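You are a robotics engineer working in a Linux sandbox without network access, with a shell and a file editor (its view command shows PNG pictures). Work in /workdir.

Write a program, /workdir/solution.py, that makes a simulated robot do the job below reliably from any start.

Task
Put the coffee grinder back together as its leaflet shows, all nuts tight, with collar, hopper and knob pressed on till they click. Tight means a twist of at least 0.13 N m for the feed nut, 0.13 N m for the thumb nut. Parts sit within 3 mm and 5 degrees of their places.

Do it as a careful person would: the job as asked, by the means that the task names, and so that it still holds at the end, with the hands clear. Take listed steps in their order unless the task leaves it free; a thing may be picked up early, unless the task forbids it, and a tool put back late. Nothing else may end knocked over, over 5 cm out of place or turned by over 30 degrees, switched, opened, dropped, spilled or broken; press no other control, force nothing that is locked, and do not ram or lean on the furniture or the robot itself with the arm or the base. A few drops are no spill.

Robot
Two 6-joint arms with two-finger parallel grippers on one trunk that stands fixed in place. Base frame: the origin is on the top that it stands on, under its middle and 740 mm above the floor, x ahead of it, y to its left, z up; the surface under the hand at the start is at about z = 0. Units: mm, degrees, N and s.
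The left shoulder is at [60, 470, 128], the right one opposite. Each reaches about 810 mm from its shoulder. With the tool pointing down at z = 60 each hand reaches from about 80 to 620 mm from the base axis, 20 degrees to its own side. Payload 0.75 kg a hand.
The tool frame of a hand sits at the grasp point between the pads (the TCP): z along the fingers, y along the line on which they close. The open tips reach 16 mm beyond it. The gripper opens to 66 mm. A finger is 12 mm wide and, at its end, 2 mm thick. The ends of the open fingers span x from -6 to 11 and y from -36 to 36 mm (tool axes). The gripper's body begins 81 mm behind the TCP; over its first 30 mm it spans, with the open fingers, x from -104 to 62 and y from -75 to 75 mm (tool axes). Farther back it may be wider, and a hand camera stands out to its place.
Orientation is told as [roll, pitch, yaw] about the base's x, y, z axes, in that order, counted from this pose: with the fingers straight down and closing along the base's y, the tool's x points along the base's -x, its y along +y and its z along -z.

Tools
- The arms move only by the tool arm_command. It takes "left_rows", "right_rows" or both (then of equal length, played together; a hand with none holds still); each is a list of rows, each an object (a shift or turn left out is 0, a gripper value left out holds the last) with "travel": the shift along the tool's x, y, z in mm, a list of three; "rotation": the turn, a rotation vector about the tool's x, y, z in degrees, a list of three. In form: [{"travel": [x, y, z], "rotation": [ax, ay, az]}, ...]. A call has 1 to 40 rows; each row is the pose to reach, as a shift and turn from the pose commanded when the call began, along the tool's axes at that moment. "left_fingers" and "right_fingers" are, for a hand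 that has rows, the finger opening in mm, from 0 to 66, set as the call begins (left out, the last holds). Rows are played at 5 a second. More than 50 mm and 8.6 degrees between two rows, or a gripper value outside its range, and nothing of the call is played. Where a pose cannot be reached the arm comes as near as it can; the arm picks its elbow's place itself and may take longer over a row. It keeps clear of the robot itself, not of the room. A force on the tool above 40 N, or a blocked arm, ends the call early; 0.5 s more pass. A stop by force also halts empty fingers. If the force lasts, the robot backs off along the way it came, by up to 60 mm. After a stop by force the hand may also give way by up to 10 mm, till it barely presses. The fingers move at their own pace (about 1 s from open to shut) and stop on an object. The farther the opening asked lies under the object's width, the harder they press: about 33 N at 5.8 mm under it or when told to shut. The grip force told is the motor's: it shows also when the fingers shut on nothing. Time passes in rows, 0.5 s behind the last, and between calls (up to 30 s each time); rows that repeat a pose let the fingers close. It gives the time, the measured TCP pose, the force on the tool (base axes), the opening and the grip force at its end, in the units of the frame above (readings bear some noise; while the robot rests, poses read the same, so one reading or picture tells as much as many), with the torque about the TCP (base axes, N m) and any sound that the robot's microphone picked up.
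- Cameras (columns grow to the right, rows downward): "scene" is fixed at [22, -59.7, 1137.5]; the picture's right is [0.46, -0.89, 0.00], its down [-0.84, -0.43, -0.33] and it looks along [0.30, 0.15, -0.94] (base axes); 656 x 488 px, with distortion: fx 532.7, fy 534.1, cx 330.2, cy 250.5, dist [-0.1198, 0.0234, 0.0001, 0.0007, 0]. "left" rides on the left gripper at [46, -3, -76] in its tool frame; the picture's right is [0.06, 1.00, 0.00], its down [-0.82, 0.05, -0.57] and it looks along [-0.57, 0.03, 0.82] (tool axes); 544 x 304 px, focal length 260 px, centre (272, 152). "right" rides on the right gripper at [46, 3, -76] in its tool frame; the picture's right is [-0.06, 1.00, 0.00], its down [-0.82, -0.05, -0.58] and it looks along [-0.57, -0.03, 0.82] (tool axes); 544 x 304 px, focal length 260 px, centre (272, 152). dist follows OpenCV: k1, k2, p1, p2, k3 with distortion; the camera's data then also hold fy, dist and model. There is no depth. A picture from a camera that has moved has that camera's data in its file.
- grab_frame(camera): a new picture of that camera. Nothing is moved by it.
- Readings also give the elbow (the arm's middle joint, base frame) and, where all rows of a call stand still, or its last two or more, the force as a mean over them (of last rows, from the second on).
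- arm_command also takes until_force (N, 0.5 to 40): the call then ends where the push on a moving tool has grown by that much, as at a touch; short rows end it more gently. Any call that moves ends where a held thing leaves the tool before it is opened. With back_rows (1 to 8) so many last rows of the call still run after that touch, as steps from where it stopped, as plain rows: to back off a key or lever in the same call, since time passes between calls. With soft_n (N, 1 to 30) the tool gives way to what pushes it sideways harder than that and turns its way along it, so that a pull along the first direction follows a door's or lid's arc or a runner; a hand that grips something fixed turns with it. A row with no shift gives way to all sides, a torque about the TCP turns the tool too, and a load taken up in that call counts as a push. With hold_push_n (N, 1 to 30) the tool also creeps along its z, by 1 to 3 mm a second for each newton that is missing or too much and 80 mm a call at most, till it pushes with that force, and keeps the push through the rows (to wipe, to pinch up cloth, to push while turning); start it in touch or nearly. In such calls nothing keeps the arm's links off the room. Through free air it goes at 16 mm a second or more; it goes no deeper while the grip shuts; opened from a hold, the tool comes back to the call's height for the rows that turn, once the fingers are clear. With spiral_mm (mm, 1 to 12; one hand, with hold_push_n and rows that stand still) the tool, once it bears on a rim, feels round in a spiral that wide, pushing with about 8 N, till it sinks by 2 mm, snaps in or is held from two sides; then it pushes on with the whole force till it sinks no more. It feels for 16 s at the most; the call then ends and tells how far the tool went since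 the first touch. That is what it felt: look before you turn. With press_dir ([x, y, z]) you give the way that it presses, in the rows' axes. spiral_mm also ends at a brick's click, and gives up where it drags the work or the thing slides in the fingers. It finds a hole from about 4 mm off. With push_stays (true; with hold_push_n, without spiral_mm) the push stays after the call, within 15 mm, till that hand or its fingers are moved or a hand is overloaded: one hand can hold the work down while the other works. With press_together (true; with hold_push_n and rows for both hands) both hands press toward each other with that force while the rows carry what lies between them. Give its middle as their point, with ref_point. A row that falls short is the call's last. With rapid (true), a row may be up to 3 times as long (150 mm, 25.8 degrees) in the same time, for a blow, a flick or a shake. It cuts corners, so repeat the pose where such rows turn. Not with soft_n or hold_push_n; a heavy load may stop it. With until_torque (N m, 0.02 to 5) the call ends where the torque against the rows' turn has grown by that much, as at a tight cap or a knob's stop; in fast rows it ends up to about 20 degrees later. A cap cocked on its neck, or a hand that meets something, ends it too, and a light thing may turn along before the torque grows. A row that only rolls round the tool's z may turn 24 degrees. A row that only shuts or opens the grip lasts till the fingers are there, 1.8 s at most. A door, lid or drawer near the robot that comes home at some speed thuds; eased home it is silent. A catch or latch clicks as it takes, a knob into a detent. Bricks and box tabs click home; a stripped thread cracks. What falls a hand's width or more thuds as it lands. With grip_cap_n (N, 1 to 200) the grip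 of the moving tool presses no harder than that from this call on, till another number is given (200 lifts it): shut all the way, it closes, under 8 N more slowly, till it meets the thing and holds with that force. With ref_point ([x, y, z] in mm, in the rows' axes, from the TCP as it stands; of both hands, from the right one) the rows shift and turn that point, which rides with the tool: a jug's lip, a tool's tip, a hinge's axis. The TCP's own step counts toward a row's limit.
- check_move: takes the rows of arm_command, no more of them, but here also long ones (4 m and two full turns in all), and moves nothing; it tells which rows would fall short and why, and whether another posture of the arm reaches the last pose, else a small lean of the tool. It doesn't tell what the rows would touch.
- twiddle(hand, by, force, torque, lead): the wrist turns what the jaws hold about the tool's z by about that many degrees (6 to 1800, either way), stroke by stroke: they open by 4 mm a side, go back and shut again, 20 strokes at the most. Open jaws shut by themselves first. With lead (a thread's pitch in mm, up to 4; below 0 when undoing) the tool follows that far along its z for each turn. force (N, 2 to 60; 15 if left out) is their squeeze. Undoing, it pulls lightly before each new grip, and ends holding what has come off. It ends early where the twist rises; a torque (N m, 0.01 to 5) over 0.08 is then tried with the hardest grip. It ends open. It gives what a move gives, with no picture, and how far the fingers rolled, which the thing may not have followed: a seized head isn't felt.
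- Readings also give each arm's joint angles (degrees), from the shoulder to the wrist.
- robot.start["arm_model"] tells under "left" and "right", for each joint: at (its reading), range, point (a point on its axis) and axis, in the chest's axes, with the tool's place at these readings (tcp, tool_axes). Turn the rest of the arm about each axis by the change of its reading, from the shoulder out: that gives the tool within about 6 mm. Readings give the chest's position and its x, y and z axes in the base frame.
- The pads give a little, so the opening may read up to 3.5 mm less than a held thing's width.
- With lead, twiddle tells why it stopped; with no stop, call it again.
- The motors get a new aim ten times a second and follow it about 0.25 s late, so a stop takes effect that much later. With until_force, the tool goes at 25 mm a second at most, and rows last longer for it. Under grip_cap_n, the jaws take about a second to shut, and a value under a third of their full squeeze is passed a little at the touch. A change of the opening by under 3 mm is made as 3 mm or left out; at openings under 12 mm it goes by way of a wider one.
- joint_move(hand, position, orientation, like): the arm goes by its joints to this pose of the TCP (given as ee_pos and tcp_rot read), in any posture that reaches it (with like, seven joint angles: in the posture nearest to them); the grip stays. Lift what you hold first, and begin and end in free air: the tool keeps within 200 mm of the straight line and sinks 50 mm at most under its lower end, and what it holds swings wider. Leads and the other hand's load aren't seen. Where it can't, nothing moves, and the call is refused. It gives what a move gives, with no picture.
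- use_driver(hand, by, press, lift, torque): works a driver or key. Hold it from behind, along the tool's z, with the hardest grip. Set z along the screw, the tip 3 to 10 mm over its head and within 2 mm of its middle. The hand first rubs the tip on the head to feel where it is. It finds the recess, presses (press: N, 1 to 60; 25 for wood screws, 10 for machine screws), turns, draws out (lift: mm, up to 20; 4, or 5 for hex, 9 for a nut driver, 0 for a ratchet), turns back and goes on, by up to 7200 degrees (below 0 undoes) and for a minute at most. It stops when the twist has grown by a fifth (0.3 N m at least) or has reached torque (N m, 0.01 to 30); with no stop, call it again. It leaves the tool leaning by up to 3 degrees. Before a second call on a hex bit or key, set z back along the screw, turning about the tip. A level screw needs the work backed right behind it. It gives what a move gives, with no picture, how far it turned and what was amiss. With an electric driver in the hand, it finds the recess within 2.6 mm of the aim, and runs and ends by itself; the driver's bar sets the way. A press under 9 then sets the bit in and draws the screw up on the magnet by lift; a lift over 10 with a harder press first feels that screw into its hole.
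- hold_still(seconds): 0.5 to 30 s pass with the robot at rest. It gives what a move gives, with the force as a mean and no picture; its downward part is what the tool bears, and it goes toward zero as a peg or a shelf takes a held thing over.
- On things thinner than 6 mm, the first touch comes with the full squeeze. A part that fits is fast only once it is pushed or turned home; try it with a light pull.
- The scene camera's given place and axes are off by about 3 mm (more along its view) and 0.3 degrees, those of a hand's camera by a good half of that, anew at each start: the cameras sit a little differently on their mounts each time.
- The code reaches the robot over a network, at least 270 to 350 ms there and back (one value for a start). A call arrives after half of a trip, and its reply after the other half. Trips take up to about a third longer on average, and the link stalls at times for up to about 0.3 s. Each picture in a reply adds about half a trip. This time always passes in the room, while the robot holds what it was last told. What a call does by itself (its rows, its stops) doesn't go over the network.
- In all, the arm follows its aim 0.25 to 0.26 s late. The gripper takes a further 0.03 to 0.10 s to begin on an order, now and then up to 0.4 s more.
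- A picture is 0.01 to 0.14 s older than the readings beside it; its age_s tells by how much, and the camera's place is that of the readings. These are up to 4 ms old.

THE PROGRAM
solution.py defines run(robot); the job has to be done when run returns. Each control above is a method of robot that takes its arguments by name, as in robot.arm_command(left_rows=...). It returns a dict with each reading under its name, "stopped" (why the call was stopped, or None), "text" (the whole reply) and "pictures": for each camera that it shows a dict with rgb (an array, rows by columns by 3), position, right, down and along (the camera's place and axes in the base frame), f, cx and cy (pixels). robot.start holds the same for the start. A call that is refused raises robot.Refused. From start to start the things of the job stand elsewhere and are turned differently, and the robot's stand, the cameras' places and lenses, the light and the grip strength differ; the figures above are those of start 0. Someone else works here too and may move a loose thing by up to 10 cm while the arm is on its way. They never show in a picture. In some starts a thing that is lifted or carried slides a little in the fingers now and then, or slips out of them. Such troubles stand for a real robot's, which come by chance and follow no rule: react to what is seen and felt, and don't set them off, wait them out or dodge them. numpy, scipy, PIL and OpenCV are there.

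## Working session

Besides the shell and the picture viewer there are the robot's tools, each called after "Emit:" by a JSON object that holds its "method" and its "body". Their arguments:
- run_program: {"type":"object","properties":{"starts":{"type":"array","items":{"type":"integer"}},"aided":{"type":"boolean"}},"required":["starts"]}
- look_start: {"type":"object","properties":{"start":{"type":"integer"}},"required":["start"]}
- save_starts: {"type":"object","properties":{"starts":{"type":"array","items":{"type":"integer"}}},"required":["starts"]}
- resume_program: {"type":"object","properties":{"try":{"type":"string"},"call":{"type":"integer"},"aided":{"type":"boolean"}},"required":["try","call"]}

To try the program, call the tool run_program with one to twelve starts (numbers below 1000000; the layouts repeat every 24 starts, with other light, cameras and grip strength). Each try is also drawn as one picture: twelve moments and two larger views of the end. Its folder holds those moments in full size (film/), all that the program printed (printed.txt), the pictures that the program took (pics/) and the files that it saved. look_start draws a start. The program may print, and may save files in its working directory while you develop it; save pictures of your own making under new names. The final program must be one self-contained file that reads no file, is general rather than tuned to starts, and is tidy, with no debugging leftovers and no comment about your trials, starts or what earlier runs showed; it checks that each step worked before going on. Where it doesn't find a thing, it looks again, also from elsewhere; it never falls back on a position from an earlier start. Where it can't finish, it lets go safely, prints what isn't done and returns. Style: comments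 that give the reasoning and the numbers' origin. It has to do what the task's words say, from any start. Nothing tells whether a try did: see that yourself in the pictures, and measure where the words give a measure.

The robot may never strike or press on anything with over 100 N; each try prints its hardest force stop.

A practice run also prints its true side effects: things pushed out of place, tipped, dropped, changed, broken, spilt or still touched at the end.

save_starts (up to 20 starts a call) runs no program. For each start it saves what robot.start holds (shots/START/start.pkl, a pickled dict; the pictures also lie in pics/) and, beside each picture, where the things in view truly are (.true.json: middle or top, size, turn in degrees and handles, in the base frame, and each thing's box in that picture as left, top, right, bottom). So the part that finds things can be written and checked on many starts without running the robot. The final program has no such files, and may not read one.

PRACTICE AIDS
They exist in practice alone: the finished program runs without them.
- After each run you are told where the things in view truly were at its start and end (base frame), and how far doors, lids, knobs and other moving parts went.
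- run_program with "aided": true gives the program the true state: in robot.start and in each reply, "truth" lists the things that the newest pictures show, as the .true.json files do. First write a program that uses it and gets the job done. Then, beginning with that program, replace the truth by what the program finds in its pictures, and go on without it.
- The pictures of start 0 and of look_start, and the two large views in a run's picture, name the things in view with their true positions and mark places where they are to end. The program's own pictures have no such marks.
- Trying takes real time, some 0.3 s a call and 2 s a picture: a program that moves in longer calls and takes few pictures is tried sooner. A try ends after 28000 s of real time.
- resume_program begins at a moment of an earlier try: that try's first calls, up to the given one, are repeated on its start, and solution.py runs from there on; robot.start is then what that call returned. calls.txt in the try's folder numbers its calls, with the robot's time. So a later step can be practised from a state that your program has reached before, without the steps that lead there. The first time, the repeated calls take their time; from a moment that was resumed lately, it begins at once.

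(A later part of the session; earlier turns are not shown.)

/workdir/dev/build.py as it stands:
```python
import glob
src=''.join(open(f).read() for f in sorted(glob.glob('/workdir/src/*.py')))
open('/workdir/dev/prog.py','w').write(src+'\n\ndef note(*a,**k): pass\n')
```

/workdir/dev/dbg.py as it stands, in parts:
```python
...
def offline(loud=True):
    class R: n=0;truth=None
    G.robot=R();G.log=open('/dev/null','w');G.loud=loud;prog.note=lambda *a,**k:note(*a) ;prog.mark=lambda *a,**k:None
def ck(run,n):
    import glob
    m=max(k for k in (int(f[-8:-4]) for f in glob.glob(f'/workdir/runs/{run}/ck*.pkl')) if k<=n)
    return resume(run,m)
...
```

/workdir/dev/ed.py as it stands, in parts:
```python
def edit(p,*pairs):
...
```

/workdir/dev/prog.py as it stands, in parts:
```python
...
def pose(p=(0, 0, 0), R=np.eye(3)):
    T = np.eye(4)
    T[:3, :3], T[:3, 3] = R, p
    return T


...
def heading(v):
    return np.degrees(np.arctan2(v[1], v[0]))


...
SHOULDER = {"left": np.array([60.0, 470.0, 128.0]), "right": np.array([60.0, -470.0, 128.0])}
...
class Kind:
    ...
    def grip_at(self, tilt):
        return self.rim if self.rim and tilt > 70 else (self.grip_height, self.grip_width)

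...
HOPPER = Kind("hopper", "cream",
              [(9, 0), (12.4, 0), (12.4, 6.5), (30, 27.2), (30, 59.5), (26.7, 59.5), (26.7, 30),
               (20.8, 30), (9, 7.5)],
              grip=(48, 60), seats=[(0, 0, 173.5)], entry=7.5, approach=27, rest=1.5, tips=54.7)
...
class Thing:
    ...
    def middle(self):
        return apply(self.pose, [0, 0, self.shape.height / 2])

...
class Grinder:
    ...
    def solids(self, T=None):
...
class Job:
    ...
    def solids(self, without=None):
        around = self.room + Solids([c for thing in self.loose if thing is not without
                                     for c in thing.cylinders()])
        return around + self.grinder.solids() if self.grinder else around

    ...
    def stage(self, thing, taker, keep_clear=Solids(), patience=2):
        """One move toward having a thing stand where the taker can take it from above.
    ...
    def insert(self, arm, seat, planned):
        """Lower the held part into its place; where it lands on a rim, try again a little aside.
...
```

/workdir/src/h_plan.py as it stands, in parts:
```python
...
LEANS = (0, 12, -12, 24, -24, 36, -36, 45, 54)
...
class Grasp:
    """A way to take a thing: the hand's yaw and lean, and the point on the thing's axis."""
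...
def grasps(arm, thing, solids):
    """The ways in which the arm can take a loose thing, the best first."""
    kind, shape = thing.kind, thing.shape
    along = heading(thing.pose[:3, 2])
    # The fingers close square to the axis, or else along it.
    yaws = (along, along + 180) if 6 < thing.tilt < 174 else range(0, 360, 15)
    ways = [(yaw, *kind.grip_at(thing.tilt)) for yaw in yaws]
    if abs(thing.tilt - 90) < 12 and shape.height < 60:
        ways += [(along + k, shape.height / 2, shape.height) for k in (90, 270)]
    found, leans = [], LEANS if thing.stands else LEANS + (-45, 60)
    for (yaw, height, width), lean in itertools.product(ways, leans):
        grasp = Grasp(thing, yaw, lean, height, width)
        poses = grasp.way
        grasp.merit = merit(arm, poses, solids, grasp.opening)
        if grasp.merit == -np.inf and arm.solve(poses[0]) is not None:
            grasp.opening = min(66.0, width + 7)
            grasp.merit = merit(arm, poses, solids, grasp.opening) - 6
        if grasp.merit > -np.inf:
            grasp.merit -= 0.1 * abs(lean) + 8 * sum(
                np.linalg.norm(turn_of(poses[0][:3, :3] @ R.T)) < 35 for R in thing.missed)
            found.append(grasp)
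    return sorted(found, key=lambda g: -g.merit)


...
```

```bash
cd /workdir; cat src/a_head.py src/c_room.py src/f_parts.py
```

```text
"""Put the coffee grinder back together, step by step as its leaflet shows.

Units are mm, degrees and newtons; joint angles alone are in radians. A pose is
a 4 x 4 matrix in the base frame.
"""
import functools
import itertools

import cv2
import numpy as np
from scipy.optimize import least_squares, linear_sum_assignment
from scipy.spatial.transform import Rotation


class Failed(Exception):
    """A step can't be done; the text says why."""


# ------------------------------------------------------------------ geometry

UP = np.array([0.0, 0.0, 1.0])
TOOL_DOWN = np.diag([-1.0, 1.0, -1.0])  # the tool's axes at roll = pitch = yaw = 0


def unit(v):
    return v / (np.linalg.norm(v, axis=-1, keepdims=True) + 1e-12)


def rot_y(a):
    c, s = np.cos(a), np.sin(a)
    return np.array([[c, 0, s], [0, 1, 0], [-s, 0, c]])


def rot_z(a):
    c, s = np.cos(a), np.sin(a)
    return np.array([[c, -s, 0], [s, c, 0], [0, 0, 1]])


def turn(vector):
    """The rotation matrix of a rotation vector in degrees."""
    return cv2.Rodrigues(np.radians(np.asarray(vector, float)))[0]


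def turn_of(R):
    """The rotation vector of a matrix, in degrees."""
    return Rotation.from_matrix(R).as_rotvec(degrees=True)


def pose(p=(0, 0, 0), R=np.eye(3)):
    T = np.eye(4)
    T[:3, :3], T[:3, 3] = R, p
    return T


def upright(x, y, z=0.0, yaw=0.0):
    return pose((x, y, z), rot_z(np.radians(yaw)))


def inv(T):
    return pose(-T[:3, :3].T @ T[:3, 3], T[:3, :3].T)


def apply(T, points):
    return np.asarray(points, float) @ T[:3, :3].T + T[:3, 3]


def shifted(T, by):
    return pose(T[:3, 3] + by, T[:3, :3])


def heading(v):
    return np.degrees(np.arctan2(v[1], v[0]))


def level(angle):
    """The level unit vector with that heading."""
    return np.array([np.cos(np.radians(angle)), np.sin(np.radians(angle)), 0.0])


def wrap(angle, period=360.0):
    return (angle + period / 2) % period - period / 2


def angle_between(a, b):
    return np.degrees(np.arccos(np.clip(unit(a) @ unit(b), -1, 1)))


def tool_axes(yaw, lean=0.0):
    """Fingers down, closing level; lean > 0 swings the tips ahead, toward the yaw, and
    the camera, which rides behind them, down."""
    return rot_z(np.radians(yaw)) @ rot_y(np.radians(-lean)) @ TOOL_DOWN


# ---------------------------------------------------------------- kinematics
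# Link lengths are those of robot.start["arm_model"] with all joints turned to zero.

SHOULDER = {"left": np.array([60.0, 470.0, 128.0]), "right": np.array([60.0, -470.0, 128.0])}
UPPER_ARM = np.array([59.55, 0.0, 300.0])
FOREARM = 300.0
HAND = 199.7  # wrist to TCP


def joints_of(side, angles):
    """Six angles from the seven told: the third is a dummy, and the left arm is mirrored."""
    q = np.radians(np.array(angles, float)[[0, 1, 3, 4, 5, 6]])
    if side == "left":
        q[[0, 3, 5]] *= -1
    return q


def links(side, q):
    """Elbow, wrist, tool pose and the six joint axes."""
    R1 = rot_z(q[0])
    R2 = R1 @ rot_y(q[1])
    R3 = R2 @ rot_y(q[2])
    R4 = R3 @ rot_z(q[3])
    R6 = R4 @ rot_y(q[4]) @ rot_z(q[5])
    elbow = SHOULDER[side] + R2 @ UPPER_ARM
    wrist = elbow + FOREARM * R3[:, 2]
    axes = np.array([UP, R1[:, 1], R1[:, 1], R3[:, 2], R4[:, 1], R6[:, 2]])
    return elbow, wrist, pose(wrist + HAND * R6[:, 2], R6), axes


def forward(side, q):
    return links(side, q)[2]


def jacobian(side, q, point):
    """Shift (mm) of a point that rides with the tool, and turn (degrees), per joint."""
    elbow, wrist, _, axes = links(side, q)
    pivots = np.array([SHOULDER[side], SHOULDER[side], elbow, wrist, wrist, wrist])
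    return np.vstack([np.cross(axes, point - pivots).T, np.degrees(axes.T)])


def inverse(side, T):
    """The joint angles with the elbow up and the wrist bent down, or None out of reach."""
    w = T[:3, 3] - HAND * T[:3, 2] - SHOULDER[side]
    upper, kink = np.linalg.norm(UPPER_ARM), np.arctan2(UPPER_ARM[0], UPPER_ARM[2])
    c = (w @ w - upper ** 2 - FOREARM ** 2) / (2 * upper * FOREARM)
    if abs(c) > 1:
        return None
    bend = np.arccos(c)
    waist = np.arctan2(w[1], w[0])
    shoulder = (np.arctan2(np.hypot(w[0], w[1]), w[2]) - kink
                - np.arctan2(FOREARM * np.sin(bend), upper + FOREARM * c))
    M = (rot_z(waist) @ rot_y(shoulder + bend + kink)).T @ T[:3, :3]
    return np.array([waist, shoulder, bend + kink, np.arctan2(M[1, 2], M[0, 2]),
                     np.arccos(np.clip(M[2, 2], -1, 1)), np.arctan2(M[2, 1], -M[2, 0])])


# ----------------------------------------------------------------- obstacles
# The robot is a cloud of balls (rows of x, y, z, radius); the room is upright cylinders
# (rows of x, y, radius, bottom, top) and boxes (pose of the middle, half sizes).


def ball_grid(xs, ys, zs, radius):
    return np.array([(x, y, z, radius) for x in xs for y in ys for z in zs], float)


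# A finger's cross-sections along the tool's z: (z, x from, x to, y from, y to, ball).
FINGER_SECTIONS = ((15.5, -1.4, 8.8, 0, 2, 1), (11, -3, 9.6, 0.4, 4, 1.5),
                   (5, -5, 10.7, 1, 7, 2), (-2, -8, 12, 1.8, 10.5, 3),
                   (-10, -11, 13.5, 2.6, 14.5, 4), (-19, -14.5, 15.5, 3.5, 19, 5),
                   (-30, -18.5, 20, 4.7, 21, 6), (-43, -24, 27, 6, 24, 8),
                   (-57, -26, 30, 6, 26, 9), (-72, -26, 24, 6, 28, 10))
FINGER_BALLS = np.vstack([ball_grid(np.linspace(x0 + r, x1 - r, 4), (y0 + r, y1 - r), [z], r)
                          for z, x0, x1, y0, y1, r in FINGER_SECTIONS])
# The body, after the robot's data: rail, camera, the block across from it, motor.
BODY_BALLS = np.vstack([ball_grid([-10, 10], np.linspace(-58, 58, 6), [-97], 18),
                        ball_grid([44], [-6, 6], [-92], 19),
                        ball_grid([-86, -64, -42], [-10, 10], [-100, -116], 20),
                        ball_grid([0], [0], [-125, -160, -195], 38)])


def hand_balls(width):
    fingers = [(FINGER_BALLS + [0, width / 2, 0, 0]) * [1, side, 1, 1] for side in (-1, 1)]
    return np.vstack(fingers + [BODY_BALLS])


def moved(T, balls):
    return np.column_stack([apply(T, balls[:, :3]), balls[:, 3]])


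# The scene camera's pole with its foot, and the two arms' feet. These are as wide as the
# robot itself takes them to be, after check_move.
STAND = [(0, 0, 55, 0, 120), (0, 0, 30, 0, 1200)] + [
    (*p[:2], radius, 0, top) for p in SHOULDER.values() for radius, top in ((119, 86), (65, 170))]


class Solids:
    def __init__(self, cylinders=(), boxes=()):
        self.cylinders = np.array(cylinders, float).reshape(-1, 5)
        self.boxes = list(boxes)

    def __add__(self, other):
        return Solids(np.vstack([self.cylinders, other.cylinders]), self.boxes + other.boxes)

    def gaps(self, balls):
        """Each ball's distance to the nearest solid, below zero where they overlap."""
        gap = np.full(len(balls), 500.0)
        if len(self.cylinders):
            x, y, radius, bottom, top = self.cylinders.T
            out = np.hypot(balls[:, :1] - x, balls[:, 1:2] - y) - radius
            up = np.maximum(bottom - balls[:, 2:3], balls[:, 2:3] - top)
            gap = np.where((out > 0) & (up > 0), np.hypot(out, up), np.maximum(out, up)).min(1)
        for T, half in self.boxes:
            d = np.abs((balls[:, :3] - T[:3, 3]) @ T[:3, :3]) - half
            gap = np.minimum(gap, np.linalg.norm(np.maximum(d, 0), axis=1)
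                             + np.minimum(d.max(1), 0))
        return gap - balls[:, 3]

# --------------------------------------------------------------------- parts
# All sizes were measured by fitting these outlines to close pictures from several sides.
# A part's frame has its origin under its foot, as it stands in the grinder. The grinder's
# frame lies on the table under the tower's axis, with x to its front.

PLATE_TOP, CHAMBER_FLOOR, TOWER_TOP, STUD_TOP, SHAFT_TOP = 14.0, 125.0, 143.0, 175.0, 155.0
STUDS = [tuple(42 * level(a)[:2]) for a in (60, 180, 300)]
SOCKET, PIN, BRACKET, CUP_MARK = (98, -58), (98, 58), (78, 0), (90, 0)
CUP_STOPS = [tuple(CUP_MARK + 31 * level(a)[:2]) for a in (110, 156, 204, 250)]
PLATE_MIDDLE, PLATE_HALF = np.array([34.25, 0, 0]), np.array([90.25, 76])
PLATE_CORNERS = [PLATE_MIDDLE + (*PLATE_HALF * signs, PLATE_TOP)
                 for signs in ((-1, -1), (1, -1), (1, 1), (-1, 1))]
BASE = Shape(
    (0, 0, [(0, PLATE_TOP), (52, PLATE_TOP), (52, 125), (52, TOWER_TOP), (28.8, TOWER_TOP),
            (28.8, CHAMBER_FLOOR), (3.6, CHAMBER_FLOOR), (3.6, TOWER_TOP), (2.2, TOWER_TOP),
            (2.2, SHAFT_TOP), (0, SHAFT_TOP)]),
    *[(*stud, rod(2.9, TOWER_TOP, STUD_TOP)) for stud in STUDS],
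    (*SOCKET, ring(10.1, 14.1, PLATE_TOP, 31.7)), (*PIN, rod(2.6, PLATE_TOP, 25)),
    (*BRACKET, ring(11.2, 17, 113, 121)),
    (*CUP_MARK, [(25.3, PLATE_TOP), (26.9, PLATE_TOP)]),
    *[(*stop, rod(2.6, PLATE_TOP, 20.5)) for stop in CUP_STOPS],
    lines=zip(PLATE_CORNERS, PLATE_CORNERS[1:] + PLATE_CORNERS[:1]))

# The base as an obstacle: the chamber's wall is a ring of posts.
BASE_CYLINDERS = (
    [(0, 0, 52, 0, CHAMBER_FLOOR), (0, 0, 3.6, 0, SHAFT_TOP), (*SOCKET, 14.1, 0, 31.7),
     (*PIN, 2.6, 0, 25), (*BRACKET, 17, 113, 121), (52, 0, 11, 110, 138)]
    + [(*40.4 * level(a)[:2], 11.6, 0, TOWER_TOP) for a in range(0, 360, 15)]
    + [(*stud, 2.9, 0, STUD_TOP) for stud in STUDS])

# Redness, blueness and brightness, as logarithms over the table's; measured.
COLOURS = {"brass": (0.2, -0.75, -0.4), "red": (0.85, -0.07, -0.4), "steel": (0, 0.02, -0.1),
           "black": (0, 0.02, -0.8), "blue": (-0.23, 0.38, -0.55), "cream": (0.05, -0.11, -0.1),
           "wood": (0.22, -0.19, -0.55), "orange": (0.6, -0.69, -0.33)}


class Kind:
    """A sort of part.

    grip: where the fingers take it, as the height on its axis and its width there.
    rim: the same for a flat part that has to be turned over.
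    seats: where in the grinder each of that sort belongs.
    entry: how far over its seat it is clear of what it goes over or into.
    approach: how far over its seat it is brought in, where 11 mm more than that won't do.
    rest: how far over its seat it stays when it is merely lowered.
    tips: for a part that clicks, the opening at which the fingertips fit on its top.
    """

    def __init__(self, name, colour, outline, grip, seats, entry,
                 approach=None, rest=0.0, tips=None, rim=None, ears=()):
        self.name, self.colour = name, np.array(COLOURS[colour])
        hue = self.colour[:2] if np.linalg.norm(self.colour[:2]) > 0.25 else None
        self.shape = Shape((0, 0, outline), *ears, hue=hue)
        self.round = not ears
        self.plain = len(outline) == 4  # a plain ring is alike on either end
        self.grip_height, self.grip_width = grip
        self.seats = [upright(*seat) for seat in seats]
        self.entry, self.approach = entry, approach or entry + 11
        self.rest, self.tips, self.rim = rest, tips, rim
        self.weigh(np.array(outline, float))

    def weigh(self, corners):
        """Find the height of its centre of mass, and the tilts (0 upright, 180 upside down) at
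        which that is lower than round about: there it rests. Let go at a tilt short of the
        first hump, it tips onto its foot."""
        section = corners.astype(np.float32)
        inside = np.array([point for point in np.mgrid[0.25:36:0.5, 0.25:70:0.5].reshape(2, -1).T
                           if cv2.pointPolygonTest(section, tuple(point), False) > 0])
        self.centre = np.average(inside[:, 1], weights=inside[:, 0])
        t, (r, z) = np.radians(np.arange(-1, 182))[:, None], corners.T
        high = (r * np.abs(np.sin(t)) + (self.centre - z) * np.cos(t)).max(1)
        rests = np.flatnonzero((high[1:-1] < high[:-2]) & (high[1:-1] < high[2:])).tolist()
        self.rests = rests[:-1] if self.plain else rests
        hump = np.argmax(np.diff(high[1:]) < 0)
        self.tips_back = [tilt for tilt in (20, 35, 50, 62, 72) if tilt < hump - 9]

    def rest_near(self, tilt):
        return min(self.rests, key=lambda rest: abs(rest - tilt))

    def grip_at(self, tilt):
        return self.rim if self.rim and tilt > 70 else (self.grip_height, self.grip_width)

    def yaws(self, tilt):
        """The turns, 15 degrees apart, in which it looks different at that tilt."""
        return range(0, 360 if tilt % 180 else 1 if self.round else 120, 15)


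WASHER = Kind("thrust washer", "brass", ring(4.2, 12.7, 0, 8),
              grip=(6.2, 25.4), seats=[(0, 0, CHAMBER_FLOOR)], entry=30)
CARRIER = Kind("burr carrier", "red",
               [(4.1, 0), (26, 0), (26, 3.6), (8.1, 3.6), (8.1, 12.4), (4.1, 12.4)],
               grip=(9.6, 16.2), rim=(1.8, 52), seats=[(0, 0, 133)], entry=22)
# The fingers don't fit between the burr and the chamber's wall: it falls the last 4 mm.
BURR = Kind("lower burr", "steel", [(9.3, 0), (24, 0), (24, 8), (9.3, 7.5)],
            grip=(6.4, 48), seats=[(0, 0, 136.6)], entry=8.8, approach=29, rest=4)
FEED_NUT = Kind("feed nut", "black",
                [(0, 0), (11.3, 0), (11.3, 2.6), (9.4, 2.6), (9.4, 21), (4.9, 25.2), (0, 25.2)],
                grip=(13.5, 18.8), seats=[(0, 0, 145.4)], entry=9.6, rest=6.6)
SPRING = Kind("die spring", "blue", ring(4, 5.8, 0, 14.5),
              grip=(9.5, 11.6), seats=[(*stud, TOWER_TOP) for stud in STUDS], entry=32)
HOLDER = Kind("upper burr holder", "black",
              [(12.8, 0), (23, 0), (23, 12), (35.9, 12), (35.9, 18.6), (17.9, 19), (17.9, 34),
               (12.8, 34)], ears=[(*stud, ring(3.5, 10.1, 12, 18.6)) for stud in STUDS],
              grip=(26.5, 35.8), rim=(3.5, 46), seats=[(0, 0, 147)], entry=16, approach=34)
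THUMB_NUT = Kind("thumb nut", "brass",
                 [(3.8, 0), (7.4, 0), (7.4, 13), (9.6, 15), (9.6, 26.8), (0, 26.8), (0, 10),
                  (3.8, 10)],
                 grip=(21, 19.4), seats=[(*stud, 165.6) for stud in STUDS], entry=9.4, rest=5.8)
COLLAR = Kind("grind collar", "red", ring(18.4, 26.7, 0, 12.5),
              grip=(8.5, 53.4), seats=[(0, 0, 166)], entry=15, approach=36, rest=1.5, tips=43)
HOPPER = Kind("hopper", "cream",
              [(9, 0), (12.4, 0), (12.4, 6.5), (30, 27.2), (30, 59.5), (26.7, 59.5), (26.7, 30),
               (20.8, 30), (9, 7.5)],
              grip=(48, 60), seats=[(0, 0, 173.5)], entry=7.5, approach=27, rest=1.5, tips=54.7)
GUARD = Kind("bean guard", "steel",
             [(0, 0), (25.5, 0), (25.5, 2.6), (5.1, 7.2), (5.1, 21.7), (0, 21.7)],
             grip=(15, 10.2), rim=(1.3, 51), seats=[(0, 0, 203.5)], entry=29.5)
LID = Kind("hopper lid", "wood",
           [(0, 0), (25.1, 0), (25.1, 5.7), (30.4, 5.7), (30.4, 10.7), (28.9, 12.3), (7.4, 15.8),
            (7.4, 17.8), (10, 17.8), (10, 26.7), (8, 28.8), (0, 28.8)],
           grip=(22.5, 20), rim=(8.2, 60.8), seats=[(0, 0, 227.5)], entry=5.7)
BRUSH = Kind("brush", "wood",
             [(0, 0), (8.9, 0), (8.9, 37), (6.9, 40), (6.9, 48.5), (8.3, 66), (0, 66)],
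             grip=(31, 17.8), seats=[(*SOCKET, PLATE_TOP)], entry=17.7)
KNOB = Kind("knob", "orange", [(0, 0), (12.8, 0), (12.8, 16.7), (11.1, 19), (0, 19)],
            grip=(11, 25.6), seats=[(*PIN, PLATE_TOP)], entry=11, rest=1.5, tips=13)
SPOUT = Kind("spout", "brass",
             [(0, 0), (9.4, 0), (9.4, 25.7), (14, 25.7), (14, 39.6), (12, 41.6), (0, 41.6)],
             grip=(34, 28), seats=[(*BRACKET, 95.3)], entry=25.7)
CUP = Kind("dosing cup", "steel",
           [(0, 0), (25.5, 0), (26.9, 1.6), (26.9, 54.7), (25.8, 54.7), (25.8, 3.8), (24.3, 2.3),
            (0, 2.3)], grip=(38, 53.8), seats=[(*CUP_MARK, PLATE_TOP)], entry=7)
# In the leaflet's order.
KINDS = (WASHER, CARRIER, BURR, FEED_NUT, SPRING, HOLDER, THUMB_NUT, COLLAR, HOPPER, GUARD, LID,
         BRUSH, KNOB, SPOUT, CUP)
STEPS = [(kind, seat) for kind in KINDS for seat in kind.seats]
NUTS = (FEED_NUT, THUMB_NUT)
PITCH = 1.1  # of the threads, from how fast a nut sinks
```

```bash
cd /workdir; cat src/d_arm.py; cat dev/dbg.py dev/sol_dev.py dev/sol_resume.py dev/t_reach.py
```

```text
# ---------------------------------------------------------------------- arms

# Joint ranges with a few degrees to spare. The elbow is kept off straight (11 degrees)
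# and the wrist off its singularity (0), where the arm would swing round.
LOWEST = np.radians([-170, -95, 27, -170, 14, -170])
HIGHEST = np.radians([170, 67, 165, 170, 121, 170])
# Friction: how far each joint stops short of its command, from moves back and forth.
PLAY = np.radians([0.16, 0.95, 0.33, 0.16, 0.24, 0.1])
STIFFNESS = 1000 * np.array([43, 265, 227, 10.4, 37.1, 10.4])  # N mm a radian
NO_LOAD = np.zeros((0, 4))


def sag(side, q):
    """How far the joints hang beyond their command; fitted to free moves."""
    reach = np.hypot(*(forward(side, q)[:2, 3] - SHOULDER[side][:2]))
    return np.radians([0, 0.17 + 0.0019 * reach, 0.4, 0, 0, 0])


def between(a, b, t):
    """The pose that share of the way from a to b."""
    return pose(a[:3, 3] + t * (b[:3, 3] - a[:3, 3]),
                turn(t * turn_of(b[:3, :3] @ a[:3, :3].T)) @ a[:3, :3])


def swung(q, by):
    """Joint angles with the waist turned by so many degrees."""
    return q + np.radians([by, 0, 0, 0, 0, 0])


def joint_line(stops):
    """Joint angles every 2 degrees along straight joint moves through these stops."""
    return np.vstack([stops[0]] + [
        np.linspace(a, b, 2 + int(np.degrees(np.abs(b - a).max()) / 2))[1:]
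        for a, b in zip(stops, stops[1:])])


def load_of(shape, hold):
    """A held shape as balls in the tool frame."""
    points = apply(hold, shape.rims[0][::3])
    return np.column_stack([points, np.ones(len(points))])


class Arm:
    """One arm. Its poses are true ones, not those of its readings; joint angles are as read."""

    def __init__(self, robot, side):
        self.robot, self.side = robot, side
        self.lag = np.zeros(6)  # the share of PLAY taken up, from the last motion
        self.strain = np.zeros(6)  # how far the command lies beyond what the hand touches
        self.clicked = False
        self.carry(None)
        self.take(robot.start)
        self.told_mount = inv(self.read) @ camera_pose(robot.start["pictures"][side])
        self.camera_seat = self.told_mount
        self.set_errors(np.zeros(len(ERROR_SPREAD)))

    def set_errors(self, errors):
        self.errors = errors
        self.offset = np.radians(errors[:6])
        self.mount = pose(self.camera_seat[:3, 3] + errors[6:9],
                          turn(errors[9:12]) @ self.camera_seat[:3, :3])
        self.stand = (pose(SHOULDER[self.side] + errors[12:15], turn([*errors[15:], 0]))
                      @ pose(-SHOULDER[self.side]))

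    def carry(self, thing, hold=None):
        """Keep in mind what the hand holds, and its pose in the tool frame."""
        self.held, self.hold = thing, hold
        self.load = load_of(thing.shape, hold) if thing else NO_LOAD

    # ---- readings

    def take(self, reply):
        def value(name):
            return reply[f"{self.side}_{name}"]

        turned = Rotation.from_euler("xyz", value("tcp_rot"), degrees=True).as_matrix()
        self.read = pose(value("ee_pos"), turned @ TOOL_DOWN)
        # The pose is told more finely than the joints are.
        told, solved = joints_of(self.side, value("joint angles")), inverse(self.side, self.read)
        self.q = solved if solved is not None and np.abs(solved - told).max() < 0.05 else told
        self.width, self.force = value("gripper_width"), np.array(value("wrist_force"))
        self.reply = reply
        self.clicked |= any(line.startswith("heard") and ("snap" in line or "click" in line)
                            for line in reply["text"].splitlines())
        return reply

    def pose_at(self, q):
        return self.stand @ forward(self.side, q + self.offset)

    def joints_for(self, T):
        q = inverse(self.side, inv(self.stand) @ T)
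        return None if q is None else q - self.offset

    @property
    def tool(self):
        return self.pose_at(self.q)

    def look(self):
        return View(self, self.robot.grab_frame(camera=self.side)["pictures"][self.side])

    # ---- planning

    def solve(self, T):
        """Joint angles for a pose, or None where the arm can't take it."""
        q = self.joints_for(T)
        return None if q is None or (q < LOWEST).any() or (q > HIGHEST).any() else q

    def balls(self, q, width, load):
        """The upper arm's knee, the forearm, the hand and its load, in the base frame."""
        elbow, wrist, T, _ = links(self.side, q + self.offset)
        knee = SHOULDER[self.side] + rot_z(q[0]) @ rot_y(q[1]) @ (UPPER_ARM * UP)
        middles = np.vstack([knee, elbow + np.outer(np.linspace(0, 1, 7), wrist - elbow)])
        return np.vstack([np.column_stack([middles, np.full(8, 38.0)]),
                          moved(self.stand @ T, np.vstack([hand_balls(width), load]))])

    def gap(self, q, solids, width):
        """The room left round the arm and its load."""
        balls = self.balls(q, width, self.load)
        return min(solids.gaps(balls).min(), (balls[:, 2] - balls[:, 3]).min())

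    def way_up(self, q, height):
        """Joint angles every 50 mm or less on the way up, the arm drawn in where it has to be."""
        T, inward, stops = forward(self.side, q), -level(np.degrees(q[0])), [q]
        for up in np.linspace(0, height, 1 - height // -50)[1:]:
            for back in range(0, 301, 10):
                found = inverse(self.side, shifted(T, up * UP + back * inward))
                if found is not None and found[2] > min(q[2], np.radians(30)):
                    stops.append(np.clip(found, LOWEST, HIGHEST))
                    break
        return stops

    def ways_out(self, q):
        """Ways up from a pose, each with about its length. A stretched arm can't rise without
        drawing in, so some begin with a swing of the waist."""
        ways = [(height, self.way_up(q, height)) for height in (0, 20, 50, 100, 150, 220, 300)]
        low = self.way_up(q, 10)
        return ways + [(height + 20 * abs(swing), low + self.way_up(swung(low[-1], swing), height))
                       for swing in (8, -8) for height in (100, 200, 300)]

    def route(self, goal, solids, width):
        """A joint path with 25 mm of room, or as much as its two ends leave."""
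        gap = functools.cache(lambda *q: self.gap(np.array(q), solids, width))
        best = -np.inf, None
        ways = itertools.product((0, 20, -20, 40, -40), self.ways_out(self.q), self.ways_out(goal))
        for swing, (_, first), (_, last) in sorted(
                ways, key=lambda way: 10 * abs(way[0]) + way[1][0] + way[2][0]):
            # Up, perhaps aside, over, and down again.
            over = [swung(first[-1], swing), swung(last[-1], swing)]
            path = joint_line(first + over + last[::-1])
            tips = np.array([forward(self.side, q)[:3, 3] for q in path])
            along = np.r_[0, np.cumsum(np.linalg.norm(np.diff(tips, axis=0), axis=1))]
            # The room asked for grows away from the ends.
            need = np.minimum(gap(*self.q) + 0.15 * along,
                              gap(*goal) + 0.15 * (along[-1] - along)) - 2
            worst = np.inf
            for k in np.argsort(need):
                room = min(need[k], 25)
                worst = min(worst, (gap(*path[k]) - room) / max(room, 4))
                if worst <= best[0]:
                    break
            if worst >= 0:
                return path
            best = max(best, (worst, path), key=lambda b: b[0])
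        if best[0] < -0.7:
            raise Failed(f"the {self.side} arm finds no free way")
        return best[1]

    # ---- moving

    def command(self, rows, fingers=None, **options):
        options[f"{self.side}_rows"] = rows
        if fingers is not None:
            options[f"{self.side}_fingers"] = float(np.clip(fingers, 0, 66))
        try:
            return self.take(self.robot.arm_command(**options))
        except self.robot.Refused as refusal:
            raise Failed(f"a move was refused: {refusal}") from refusal

    def rows_through(self, path, strains, lags=None):
        """Rows that bring the joints to these angles, allowing for sag and friction."""
        def commanded():
            return forward(self.side, q - sag(self.side, q) + self.lag * PLAY + self.strain)

        q = self.q
        start, rows = inv(commanded()), []
        for k, (wanted, self.strain) in enumerate(zip(path, strains)):
            moves = np.abs(wanted - q) > np.radians(0.04)
            self.lag = lags[k] if lags else np.where(moves, np.sign(wanted - q), self.lag)
            q = wanted
            step = start @ commanded()
            rows.append({"travel": step[:3, 3].tolist(),
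                         "rotation": turn_of(step[:3, :3]).tolist()})
        return rows

    def check(self, reply):
        if reply["stopped"]:
            # The robot has taken the measured pose for its command.
            self.lag, self.strain = np.zeros(6), sag(self.side, self.q)
            if "left the tool" in reply["stopped"]:
                self.carry(None)
            raise Failed(reply["stopped"])

    def follow(self, path, fingers=None, pace=1.0, strain=None, **options):
        """Run along a dense joint path, easing in and out.

        With a strain, the hand is expected to touch something: the command ends that far
        beyond the path, and what the joints then fall short is kept in mind, so that the
        next free move can take it back.
        """
        poses = [forward(self.side, q) for q in path]
        # At full pace a row takes 28 mm, 5.5 degrees of turn or 6 of a joint, which
        # leaves room under the robot's limits for taking up the play.
        effort = np.cumsum(np.r_[0, np.divide([
            max(np.linalg.norm(b[:3, 3] - a[:3, 3]) / 28,
                np.linalg.norm(turn_of(b[:3, :3] @ a[:3, :3].T)) / 5.5,
                np.degrees(np.abs(qb - qa).max()) / 6, 1e-6)
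            for a, b, qa, qb in zip(poses, poses[1:], path, path[1:])], pace)])
        change = (0 if strain is None else strain) - self.strain
        count = max(effort[-1] - 1.3, np.degrees(np.abs(change).max()) - 1, 0)
        steps = np.r_[0.5, np.ones(int(np.ceil(count))), 0.6, 0.2]
        shares = np.cumsum(steps) / steps.sum()
        stops = np.column_stack([np.interp(shares * effort[-1], effort, joint)
                                 for joint in np.transpose(path)])
        strains = self.strain + np.outer(shares, change)
        # 30 rows turn by less than half a circle, so their rotation vectors don't wrap.
        for part in np.array_split(np.arange(len(stops)), -(-len(stops) // 30)):
            rows = self.rows_through(stops[part], strains[part])
            self.check(self.command(rows, fingers, **options))
            fingers = None
        if strain is not None:
            self.strain = self.strain + stops[-1] - self.q

    def push(self, force, point, start):
        """Push a point of the room straight down till about that force is read, with the
        joints held near the angles that they had at the start.

        The joints are springs, and each is strained by its own share of the force: a command
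        that merely lay deeper would tip the hand. Shoulder and elbow go by the reading, in
        which their friction shows as a force on the wrist: about 6 N of it upward, and a
        sideways part that scatters and so is made up for by half only.
        """
        q = self.q
        levers = jacobian(self.side, q + self.offset, point)[2]
        strain = start - q - (force - 6) * levers / STIFFNESS
        missing = (force * UP - self.force) * [0.5, 0.5, 0.8]
        give = jacobian(self.side, q, links(self.side, q)[1])[:3] / STIFFNESS
        strain[1:3] = (self.strain - missing @ give)[1:3]
        strains = self.strain + np.outer([0.3, 0.6, 0.9, 1, 1, 1], strain - self.strain)
        self.check(self.command(self.rows_through([q] * 6, strains)))
        self.strain = self.strain + q - self.q

    def relax(self):
        """Take the strain and the friction's lag out of the command, so that the hand stays
        where it is when it lets go."""
        self.strain, self.lag = self.strain + self.lag * PLAY, np.zeros(6)
        self.follow([self.q, self.q])

    def travel(self, T, solids, fingers=None):
        """Go to a pose round the obstacles."""
        goal = self.solve(T)
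        if goal is None:
            raise Failed(f"a pose is out of the {self.side} arm's reach")
        width = max(self.width, fingers or 0)
        path = self.route(goal, solids, width)
        gaps = np.array([self.gap(q, solids, width) for q in path])
        pace = np.clip(gaps[1:] / 25, 0.4, 1)  # a slow arm keeps closer to its path
        # The fingers open only where there is room for it.
        roomy = np.argmax(gaps > 6)
        if width > self.width + 2 and 0 < roomy < len(path) - 1:
            self.follow(path[:roomy + 1], pace=pace[:roomy])
            path, pace = path[roomy:], pace[roomy:]
        self.follow(path, fingers, pace)

    def line(self, T, fingers=None, pace=0.6, strain=None, **options):
        """Go straight to a pose."""
        start = self.tool
        count = 2 + int(np.linalg.norm(T[:3, 3] - start[:3, 3]) / 5
                        + np.linalg.norm(turn_of(T[:3, :3] @ start[:3, :3].T)) / 3)
        path = [self.joints_for(between(start, T, t)) for t in np.linspace(0, 1, count)[1:]]
        if any(q is None for q in path):
            raise Failed(f"a line leaves the {self.side} arm's reach")
        self.follow(np.unwrap([self.q] + path, axis=0), fingers, pace, strain, **options)

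    def rise(self, height):
        self.follow(joint_line(self.way_up(self.q, height)), pace=0.4)

    def downward(self):
        """The joints' turns for a millimetre straight down, and their lag on that way.

        A joint that hardly takes part is left in the middle of its play: there friction holds
        it against the command's jitter, which is most of a millimetre.
        """
        J = jacobian(self.side, self.q + self.offset, self.tool[:3, 3])
        down = np.linalg.solve(J, [0, 0, -1, 0, 0, 0])
        return down, np.sign(down) * (np.abs(down) > np.radians(0.025))

    def settle(self, T, point, side, height, angle, tries=4):
        """Hop up and come down again, till a point of the tool is within these tolerances of
        where a pose puts it. Coming from above, no joint has to turn back further down."""
        scale = 1 / np.array([side, side, height, angle, angle, 2 * angle])
        for _ in range(tries):
            now = self.tool
            at = apply(now, point)
            error = scale * np.r_[apply(T, point) - at, turn_of(T[:3, :3] @ now[:3, :3].T)]
            if max(np.hypot(*error[:2]), abs(error[2]), np.hypot(*error[3:5]), abs(error[5])) < 1:
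                return
            down, lag = self.downward()
            J = scale[:, None] * jacobian(self.side, self.q + self.offset, at)
            # The shoulder has the most play, so it is stirred only where that can't be helped.
            for K in (J * [1, abs(lag[1]), 1, 1, 1, 1], J):
                step = np.linalg.solve(K.T @ K + 400 * np.eye(6), K.T @ error)
                if np.linalg.norm(K @ step - error) < 0.7:
                    break
            first = np.where(lag, -lag, np.sign(step) * (np.abs(step) > np.radians(0.03)))
            path = self.q + step - np.outer([5, 5, 2.5, 0.8, 0], down)
            self.check(self.command(self.rows_through(path, 0 * path, [first] * 2 + [lag] * 3)))

    def sink(self, by):
        """Command the hand that far straight down from where it is; it may touch something."""
        down, lag = self.downward()
        path = self.q + np.outer([0.4, 0.75, 0.93, 1], by * down)
        self.check(self.command(self.rows_through(path, 0 * path, [lag] * 4)))
        self.strain = path[-1] - self.q

    def roll(self, to, step, point=(0, 0, 0), **options):
        """Turn the last joint to an angle, so many degrees a row. Tells if that ended early."""
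        by = to - np.degrees(self.q[5])
        rows = [{"rotation": [0, 0, angle]}
                for angle in np.linspace(0, by, int(abs(by) / step) + 2)[1:]]
        if np.any(point):
            options["ref_point"] = list(map(float, point))
        try:
            self.check(self.command(rows, **options))
        except Failed as stop:
            if "torque" not in str(stop):
                raise
            return True
        return False

    def twist(self, torque, point):
        """Wind the last joint's command on till the motor holds that torque. Tells if it does,
        in two readings running: one alone may be off by 0.05 N m."""
        held = [0.0]
        while len(held) < 9 and min(held[-2:]) < torque:
            by = np.degrees(1000 * max(torque + 0.1 - held[-1], 0.1) / STIFFNESS[5])
            self.check(self.command([{"rotation": [0, 0, by]}] * 4, ref_point=point.tolist()))
            held.append(-self.read[:3, 2] @ self.reply[f"{self.side}_torque"])
            note("twist", by, held[-1], np.degrees(self.q[5]))
        return min(held[-2:]) >= torque

    def fingers(self, width, **options):
        return self.command([{"travel": [0, 0, 0]}] * 3, width, **options)

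    def aim(self, target, distance, R, off=24.0):
        """The pose in which the camera sees a target that far away, that many degrees off
        the tool's z: at 24 it shows between the open fingers."""
        ray = R @ [-np.sin(np.radians(off)), 0, np.cos(np.radians(off))]
        return pose(target - distance * ray - R @ self.mount[:3, 3], R)
"""Development helpers: notes, overlays, checkpoints."""
import sys,pickle,io,os,json,time;sys.path.insert(0,'/workdir/dev')
import prog
from prog import *
from rec import Rec
from PIL import Image
np.set_printoptions(precision=1,suppress=True,linewidth=200)
class G: robot=None;log=None
def fmt(a):
    if isinstance(a,(float,np.floating)): return f'{a:.2f}'
    if isinstance(a,np.ndarray): return '['+' '.join(f'{x:.1f}' for x in a.ravel())+']'
    return str(a)
def draw(view,items,screens=(),k=2):
    im=cv2.resize(view.rgb,None,fx=k,fy=k,interpolation=cv2.INTER_CUBIC)
    if im.mean()<100: im=(255*(im/255.)**0.7).astype(np.uint8)
    for i,((sh,T),col) in enumerate(zip(items,[(0,255,0),(255,0,255),(0,255,255)]*9)):
        _,uv,n=outline_in(view,sh,T,screens if i==0 else ())
        for p in (uv+.5)*k-.5: cv2.circle(im,tuple(np.round(p*8).astype(int)),6,col,-1,cv2.LINE_AA,3)
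    return im[::-1,::-1]
def note(*a,view=None,items=(),screens=(),show=False):
    line=f'{G.robot.n} '+' '.join(map(fmt,a))
    if items and a[0] in ('hold','held','inspect','locate') and G.robot.truth:
        sh,T=items[0];m=apply(T,[0,0,sh.height/2])
        o=min(G.robot.truth,key=lambda o:np.linalg.norm(o['centre']-m)+50*(a[1].split()[-1] not in o['name']))
        line+=f" TRUE {fmt(o['centre']-m)} tilt {o.get('tilt')}"
    if show or G.loud: print(line)
    G.log.write(line+'\n');G.log.flush()
    if view is not None: Image.fromarray(draw(view,items,screens)).save(f'n{G.robot.n:04d}_{a[0]}.jpg',quality=88)
class P(pickle.Pickler):
    def persistent_id(s,o):
        if isinstance(o,Kind): return KINDS.index(o)
        if isinstance(o,Rec): return 'robot'
class U(pickle.Unpickler):
    def persistent_load(s,i): return G.robot if i=='robot' else KINDS[i]
def dump(o,f):
    with open(f,'wb') as h: P(h).dump(o)
def undump(f): return U(open(f,'rb')).load()
def mark(job,name,**extra):
    dump((job,extra),f'ck{G.robot.n:04d}.pkl');note('MARK',name)
def setup(robot,loud=False):
    G.robot=Rec(robot);G.log=open('log.txt','w');G.loud=loud;prog.note=note;prog.mark=mark;return G.robot
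def resume(run,n):
    job,extra=undump(f'/workdir/runs/{run}/ck{n:04d}.pkl')
    if G.robot: G.robot.n=n
    for t in job.loose: t.shape=t.kind.shape;t.missed=getattr(t,'missed',[]);t.cornered=False
    job.room=Solids(STAND,job.room.boxes)
    for a in job.arms:
        if not hasattr(a,'clicked'): a.clicked=False
    if not hasattr(job,'rounds'): job.rounds=1
    if not hasattr(job,'brought'): job.brought=False
    if not hasattr(job,'in_seat'): job.in_seat=False;job.busy=job.left
    g=Grinder(job.grinder.pose)
    for p in job.grinder.parts: g.add(Thing(p.kind,min(p.kind.seats,key=lambda s:np.abs(s-p.pose).sum())))
    job.grinder=g
    return job,extra
def some(robot,kinds):
    job=Job(robot);job.begin();mark(job,'begun')
    for kind,seat in STEPS:
        if kind in kinds:
            try: job.persist(job.put_in,kind,seat)
            except Failed as e: note('FAILED',e,show=True);job.free_hands()
    job.withdraw()
def go(job):
    try: job.assemble();print('DONE')
    except Failed as e: note('FAILED',e,show=True)
    job.withdraw()
def offline(loud=True):
    class R: n=0;truth=None
    G.robot=R();G.log=open('/dev/null','w');G.loud=loud;prog.note=lambda *a,**k:note(*a) ;prog.mark=lambda *a,**k:None
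def ck(run,n):
    import glob
    m=max(k for k in (int(f[-8:-4]) for f in glob.glob(f'/workdir/runs/{run}/ck*.pkl')) if k<=n)
    return resume(run,m)
def grabs(run):
    return [int(l.split()[0]) for l in open(f'/workdir/runs/{run}/calls.txt') if 'grab_frame' in l]
def load_view(run,n,job):
    """The picture grabbed in call n."""
    import glob
    d=f'/workdir/runs/{run}';k=grabs(run).index(n)
    fs=sorted((f for f in glob.glob(f'{d}/pics/*.png') if '/000_' not in f),key=lambda f:int(f.split('/')[-1].split('_')[0]));assert len(fs)==len(grabs(run)),(len(fs),len(grabs(run)));f=fs[k];side=f.split('_')[-1][:-4]
    p=json.load(open(f[:-3]+'json'));p['rgb']=np.array(Image.open(f).convert('RGB'))
    arm=getattr(job,side);w=66
    for l in open(d+'/replies.txt'):
        if l.startswith('--- ') and int(l.split()[1])>n: break
        if l.startswith(side+'_gripper_width'): w=float(l.split()[1])
    arm.q=inverse(side,camera_pose(p)@inv(arm.told_mount));arm.width=w
    return View(arm,p)
import sys; sys.path.insert(0,'/workdir/dev')
from dbg import *
def run(robot):
    prog.run(setup(robot))
import sys; sys.path.insert(0,'/workdir/dev')
from dbg import *
def run(robot):
    setup(robot)
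    y=robot.start['left_ee_pos']
    import json
    run,n=json.load(open('/workdir/dev/resume.json'))
    job,extra=resume(run,n)
    for a in job.arms: a.take(robot.start)
    if 'near' in extra: job.free_hands();job.look_again(extra['near'])
    try:
        for kind,seat in STEPS[len(job.grinder.parts):][:1]: job.persist(job.put_in,kind,seat)
        print('DONE')
    except Failed as e: note('FAILED',e,show=True)
from dbg import *
offline(False)
job,_=ck('046_start43',int(sys.argv[1]))
job.loose=[]
S=job.solids()
def best(kind,p,leans,step):
    t=Thing(kind,resting(kind,p,90 if kind is THUMB_NUT else 0,30))
    out=''
    for a in job.arms:
        o=heading(t.middle-SHOULDER[a.side]);ok=False
        for lean in leans:
            for dy in np.arange(-60,61,step):
                g=Grasp(t,o+dy,lean,kind.grip_height,kind.grip_width)
                if merit(a,g.way,S,min(66,kind.grip_width+7))>-np.inf: ok=True;break
            if ok: break
        out+=a.side[0] if ok else ''
    return out
for kind in [dict((k.name,k) for k in KINDS)[n] for n in sys.argv[2].split(',')]:
    print(kind.name)
    for x in range(680,530,-25):
        row=[]
        for y in range(125,-200,-25):
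            a=best(kind,(x,y),(24,36,45,54),15)
            b=a or best(kind,(x,y),(30,40,45,50,54,58,63,68,72,77,82),5).upper()
            row.append(f'{b or ".":3}')
        print(x,*row)
```

```bash
cd /workdir; cat dev/ed.py; cat > /tmp/e1.py <<'E'
import sys; sys.path.insert(0,'/workdir/dev')
from ed import edit
edit('src/h_plan.py',
'''    found, leans = [], LEANS if thing.stands else LEANS + (-45, 60)
    for (yaw, height, width), lean in itertools.product(ways, leans):
        grasp = Grasp(thing, yaw, lean, height, width)
''','''    found = rated(arm, thing, solids, ways, LEANS if thing.stands else LEANS + (-45, 60))
    outward = (thing.middle - SHOULDER[arm.side])[:2]
    if found or not 600 < np.linalg.norm(outward) < 800:
        return found
    # At the edge of its reach the hand has to lie nearly level and point away from the shoulder.
    if not 6 < thing.tilt < 174:
        ways = [(heading(outward) + k, *kind.grip_at(thing.tilt)) for k in range(-45, 46, 5)]
    return rated(arm, thing, solids, ways, range(30, 81, 5))


def rated(arm, thing, solids, ways, leans):
    """Those of these grasps that the arm can make, the best first."""
    found = []
    for (yaw, height, width), lean in itertools.product(ways, leans):
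        grasp = Grasp(thing, yaw, lean, height, width)
''')
E
python /tmp/e1.py; python dev/build.py; cat > dev/t_far.py <<'E'
from dbg import *
import time
offline(True)
job,_=ck('046_start43',855)
t=[t for t in job.loose if t.kind is HOPPER][0]
print(t.middle,t.tilt,[ (x.kind.name,x.middle.round()) for x in job.loose], job.grinder.pose[:3,3])
S=job.solids(t)
for a in job.arms:
    t0=time.time();g=grasps(a,t,S);print(a.side,time.time()-t0,[(round(x.yaw),x.lean,round(x.merit,1),x.opening) for x in g])
class Stop(Exception):pass
def take(arm,grasp): raise Stop
job.take=take
try: job.stage(t,job.left)
except Stop: pass
E
cd dev; OMP_NUM_THREADS=1 python t_far.py; tail -30 ../runs/046_start43/log.txt
```

```text
def edit(p,*pairs):
    p='/workdir/'+p;s=open(p).read()
    for a,b in zip(pairs[::2],pairs[1::2]):
        if isinstance(a,tuple):
            i=s.index(a[0]);j=s.index(a[1],i) if a[1] else len(s);s=s[:i]+b+s[j:]
        else:
            assert s.count(a)==1,(s.count(a),a);s=s.replace(a,b)
    open(p,'w').write(s)
[646.   42.   29.8] 0.00011459665254114654 [('hopper lid', array([ 484., -198.,   14.])), ('dosing cup', array([461., -52.,  27.])), ('spout', array([175., 375.,  21.])), ('hopper', array([646.,  42.,  30.])), ('bean guard', array([359., -52.,  11.])), ('brush', array([176.,  -4.,  33.])), ('knob', array([191., 241.,  10.]))] [407.8 172.5  -0.5]
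left 0.26414012908935547 []
right 0.13053345680236816 [(51, 65, np.float64(-3.3), 66.0), (51, 70, np.float64(-4.2), 66.0), (31, 65, np.float64(-4.2), 66.0), (51, 75, np.float64(-5.5), 66.0), (56, 70, np.float64(-10.1), 66.0), (56, 75, np.float64(-10.8), 66.0), (56, 80, np.float64(-13.4), 66.0)]
855 stage hopper right -0.54 51.14 65 60 [120.0 140.0 0.0] 0
846 MARK touch
847 press 14 -0.08 [7.5 -7.2 16.0] False [-0.2 -0.2 0.3 0.7 -0.4 -0.1]
848 press 18 -0.18 [-2.6 -1.0 13.8] False [-0.4 -0.3 0.4 1.0 -0.5 -0.1]
849 press 22 -0.38 [-1.1 -2.4 20.0] False [-0.5 -0.2 0.3 1.4 -0.5 -0.2]
850 press 26 -1.48 [-3.9 -1.8 22.0] True [-0.6 -0.2 0.5 1.6 -0.6 -0.2]
855 grinder 0.65 [-0.5 0.1 0.1] 0.10 0.64
855 inspect grind collar 0.62 0.92 0.63 [-0.3 -0.0 1.5] 0.35 TRUE [-3.2 -1.5 -1.3] tilt 0
855 MARK seated
855 MISHAP no hand can bring the hopper nearer
855 MARK mishap
925 MARK again
925 MISHAP no hand can bring the hopper nearer
925 MARK mishap
992 MARK again
992 MISHAP no hand can bring the hopper nearer
992 MARK mishap
1062 MARK again
1062 MISHAP no hand can bring the hopper nearer
1062 MARK mishap
1132 MARK again
1132 MISHAP no hand can bring the hopper nearer
1132 MARK mishap
1200 MARK again
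1200 MISHAP no hand can bring the hopper nearer
1200 MARK mishap
1273 MARK again
1273 MISHAP no hand can bring the hopper nearer
1273 MARK mishap
1339 MARK again
1339 MISHAP no hand can bring the hopper nearer
```

```bash
cd /workdir; echo '["046_start43", 855]' > dev/resume.json; cp dev/sol_resume.py solution.py; ls runs/046_start43 | head -5; sed -n 853,857p runs/046_start43/calls.txt | cut -c1-200
```

```text
calls.txt
ck0064.pkl
ck0085.pkl
ck0111.pkl
ck0122.pkl
853 1850.5 s arm_command
854 1852.1 s arm_command
855 1852.5 s grab_frame
856 1861.1 s arm_command
857 1867.6 s arm_command
```

Emit:
{"method": "resume_program", "body": {"try": "046_start43", "call": 855, "aided": true}}

```text
start 43: the program ran to its end; ended at 2136 s after 124 calls; force stops 0; side effects: none; picture: runs/047_start43/film.png
truly, at the start (base frame, mm): grinder motor base middle [356.0, 80.0, 88.0], turned -90.0 degrees; burr carrier middle [296.0, 489.0, 6.0], turned -180.0 degrees; lower burr middle [109.0, 167.0, 4.0], turned -155.0 degrees; die spring middle [125.0, 348.0, 8.0], turned -72.0 degrees; die spring middle [204.0, 416.0, 8.0], turned 113.0 degrees; die spring middle [434.0, 418.0, 8.0], turned -46.0 degrees; upper burr holder middle [396.0, 315.0, 17.0], turned -49.0 degrees; bean guard middle [355.0, -54.0, 11.0], turned 165.0 degrees; hopper lid middle [480.0, -200.0, 15.0], turned 93.0 degrees; grounds spout middle [172.0, 374.0, 21.0], turned -4.0 degrees; cleaning brush middle [173.0, -5.0, 34.0], turned 165.0 degrees; dosing cup middle [457.0, -54.0, 28.0], turned -12.0 degrees; feed nut middle [290.0, 336.0, 13.0], turned -76.0 degrees; thumb nut middle [183.0, 93.0, 10.0], turned -69.0 degrees; thumb nut middle [348.0, -120.0, 10.0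], turned 57.0 degrees; thumb nut middle [370.0, -176.0, 10.0], turned 31.0 degrees
truly, at the end (base frame, mm): grinder motor base middle [371.0, 169.0, 88.0], turned -87.0 degrees; upper burr holder middle [414.0, 171.0, 164.0], turned -87.0 degrees; bean guard middle [355.0, -54.0, 11.0], turned 165.0 degrees; hopper lid middle [480.0, -200.0, 15.0], turned 93.0 degrees; grounds spout middle [172.0, 374.0, 21.0], turned -4.0 degrees; cleaning brush middle [173.0, -5.0, 34.0], turned 165.0 degrees; dosing cup middle [457.0, -54.0, 28.0], turned -12.0 degrees; feed nut middle [405.0, 171.0, 158.0], turned -102.0 degrees; thumb nut middle [385.0, 133.0, 179.0], turned -141.0 degrees; thumb nut middle [447.0, 173.0, 179.0], turned 2.0 degrees; thumb nut middle [382.0, 206.0, 179.0], turned -63.0 degrees; grind collar middle [405.0, 171.0, 172.0], turned 87.0 degrees; bean hopper middle [405.0, 171.0, 203.0], turned 57.0 degrees; speed knob middle [187.0, 241.0, 10.0], turned -154.0 degrees; glass carafe middle [245.0, -460.0, 30.0], turned -90.0 degrees; amber grounds glass middle [335.0, -545.0, 28.0], turned -90.0 degrees
DONE
```

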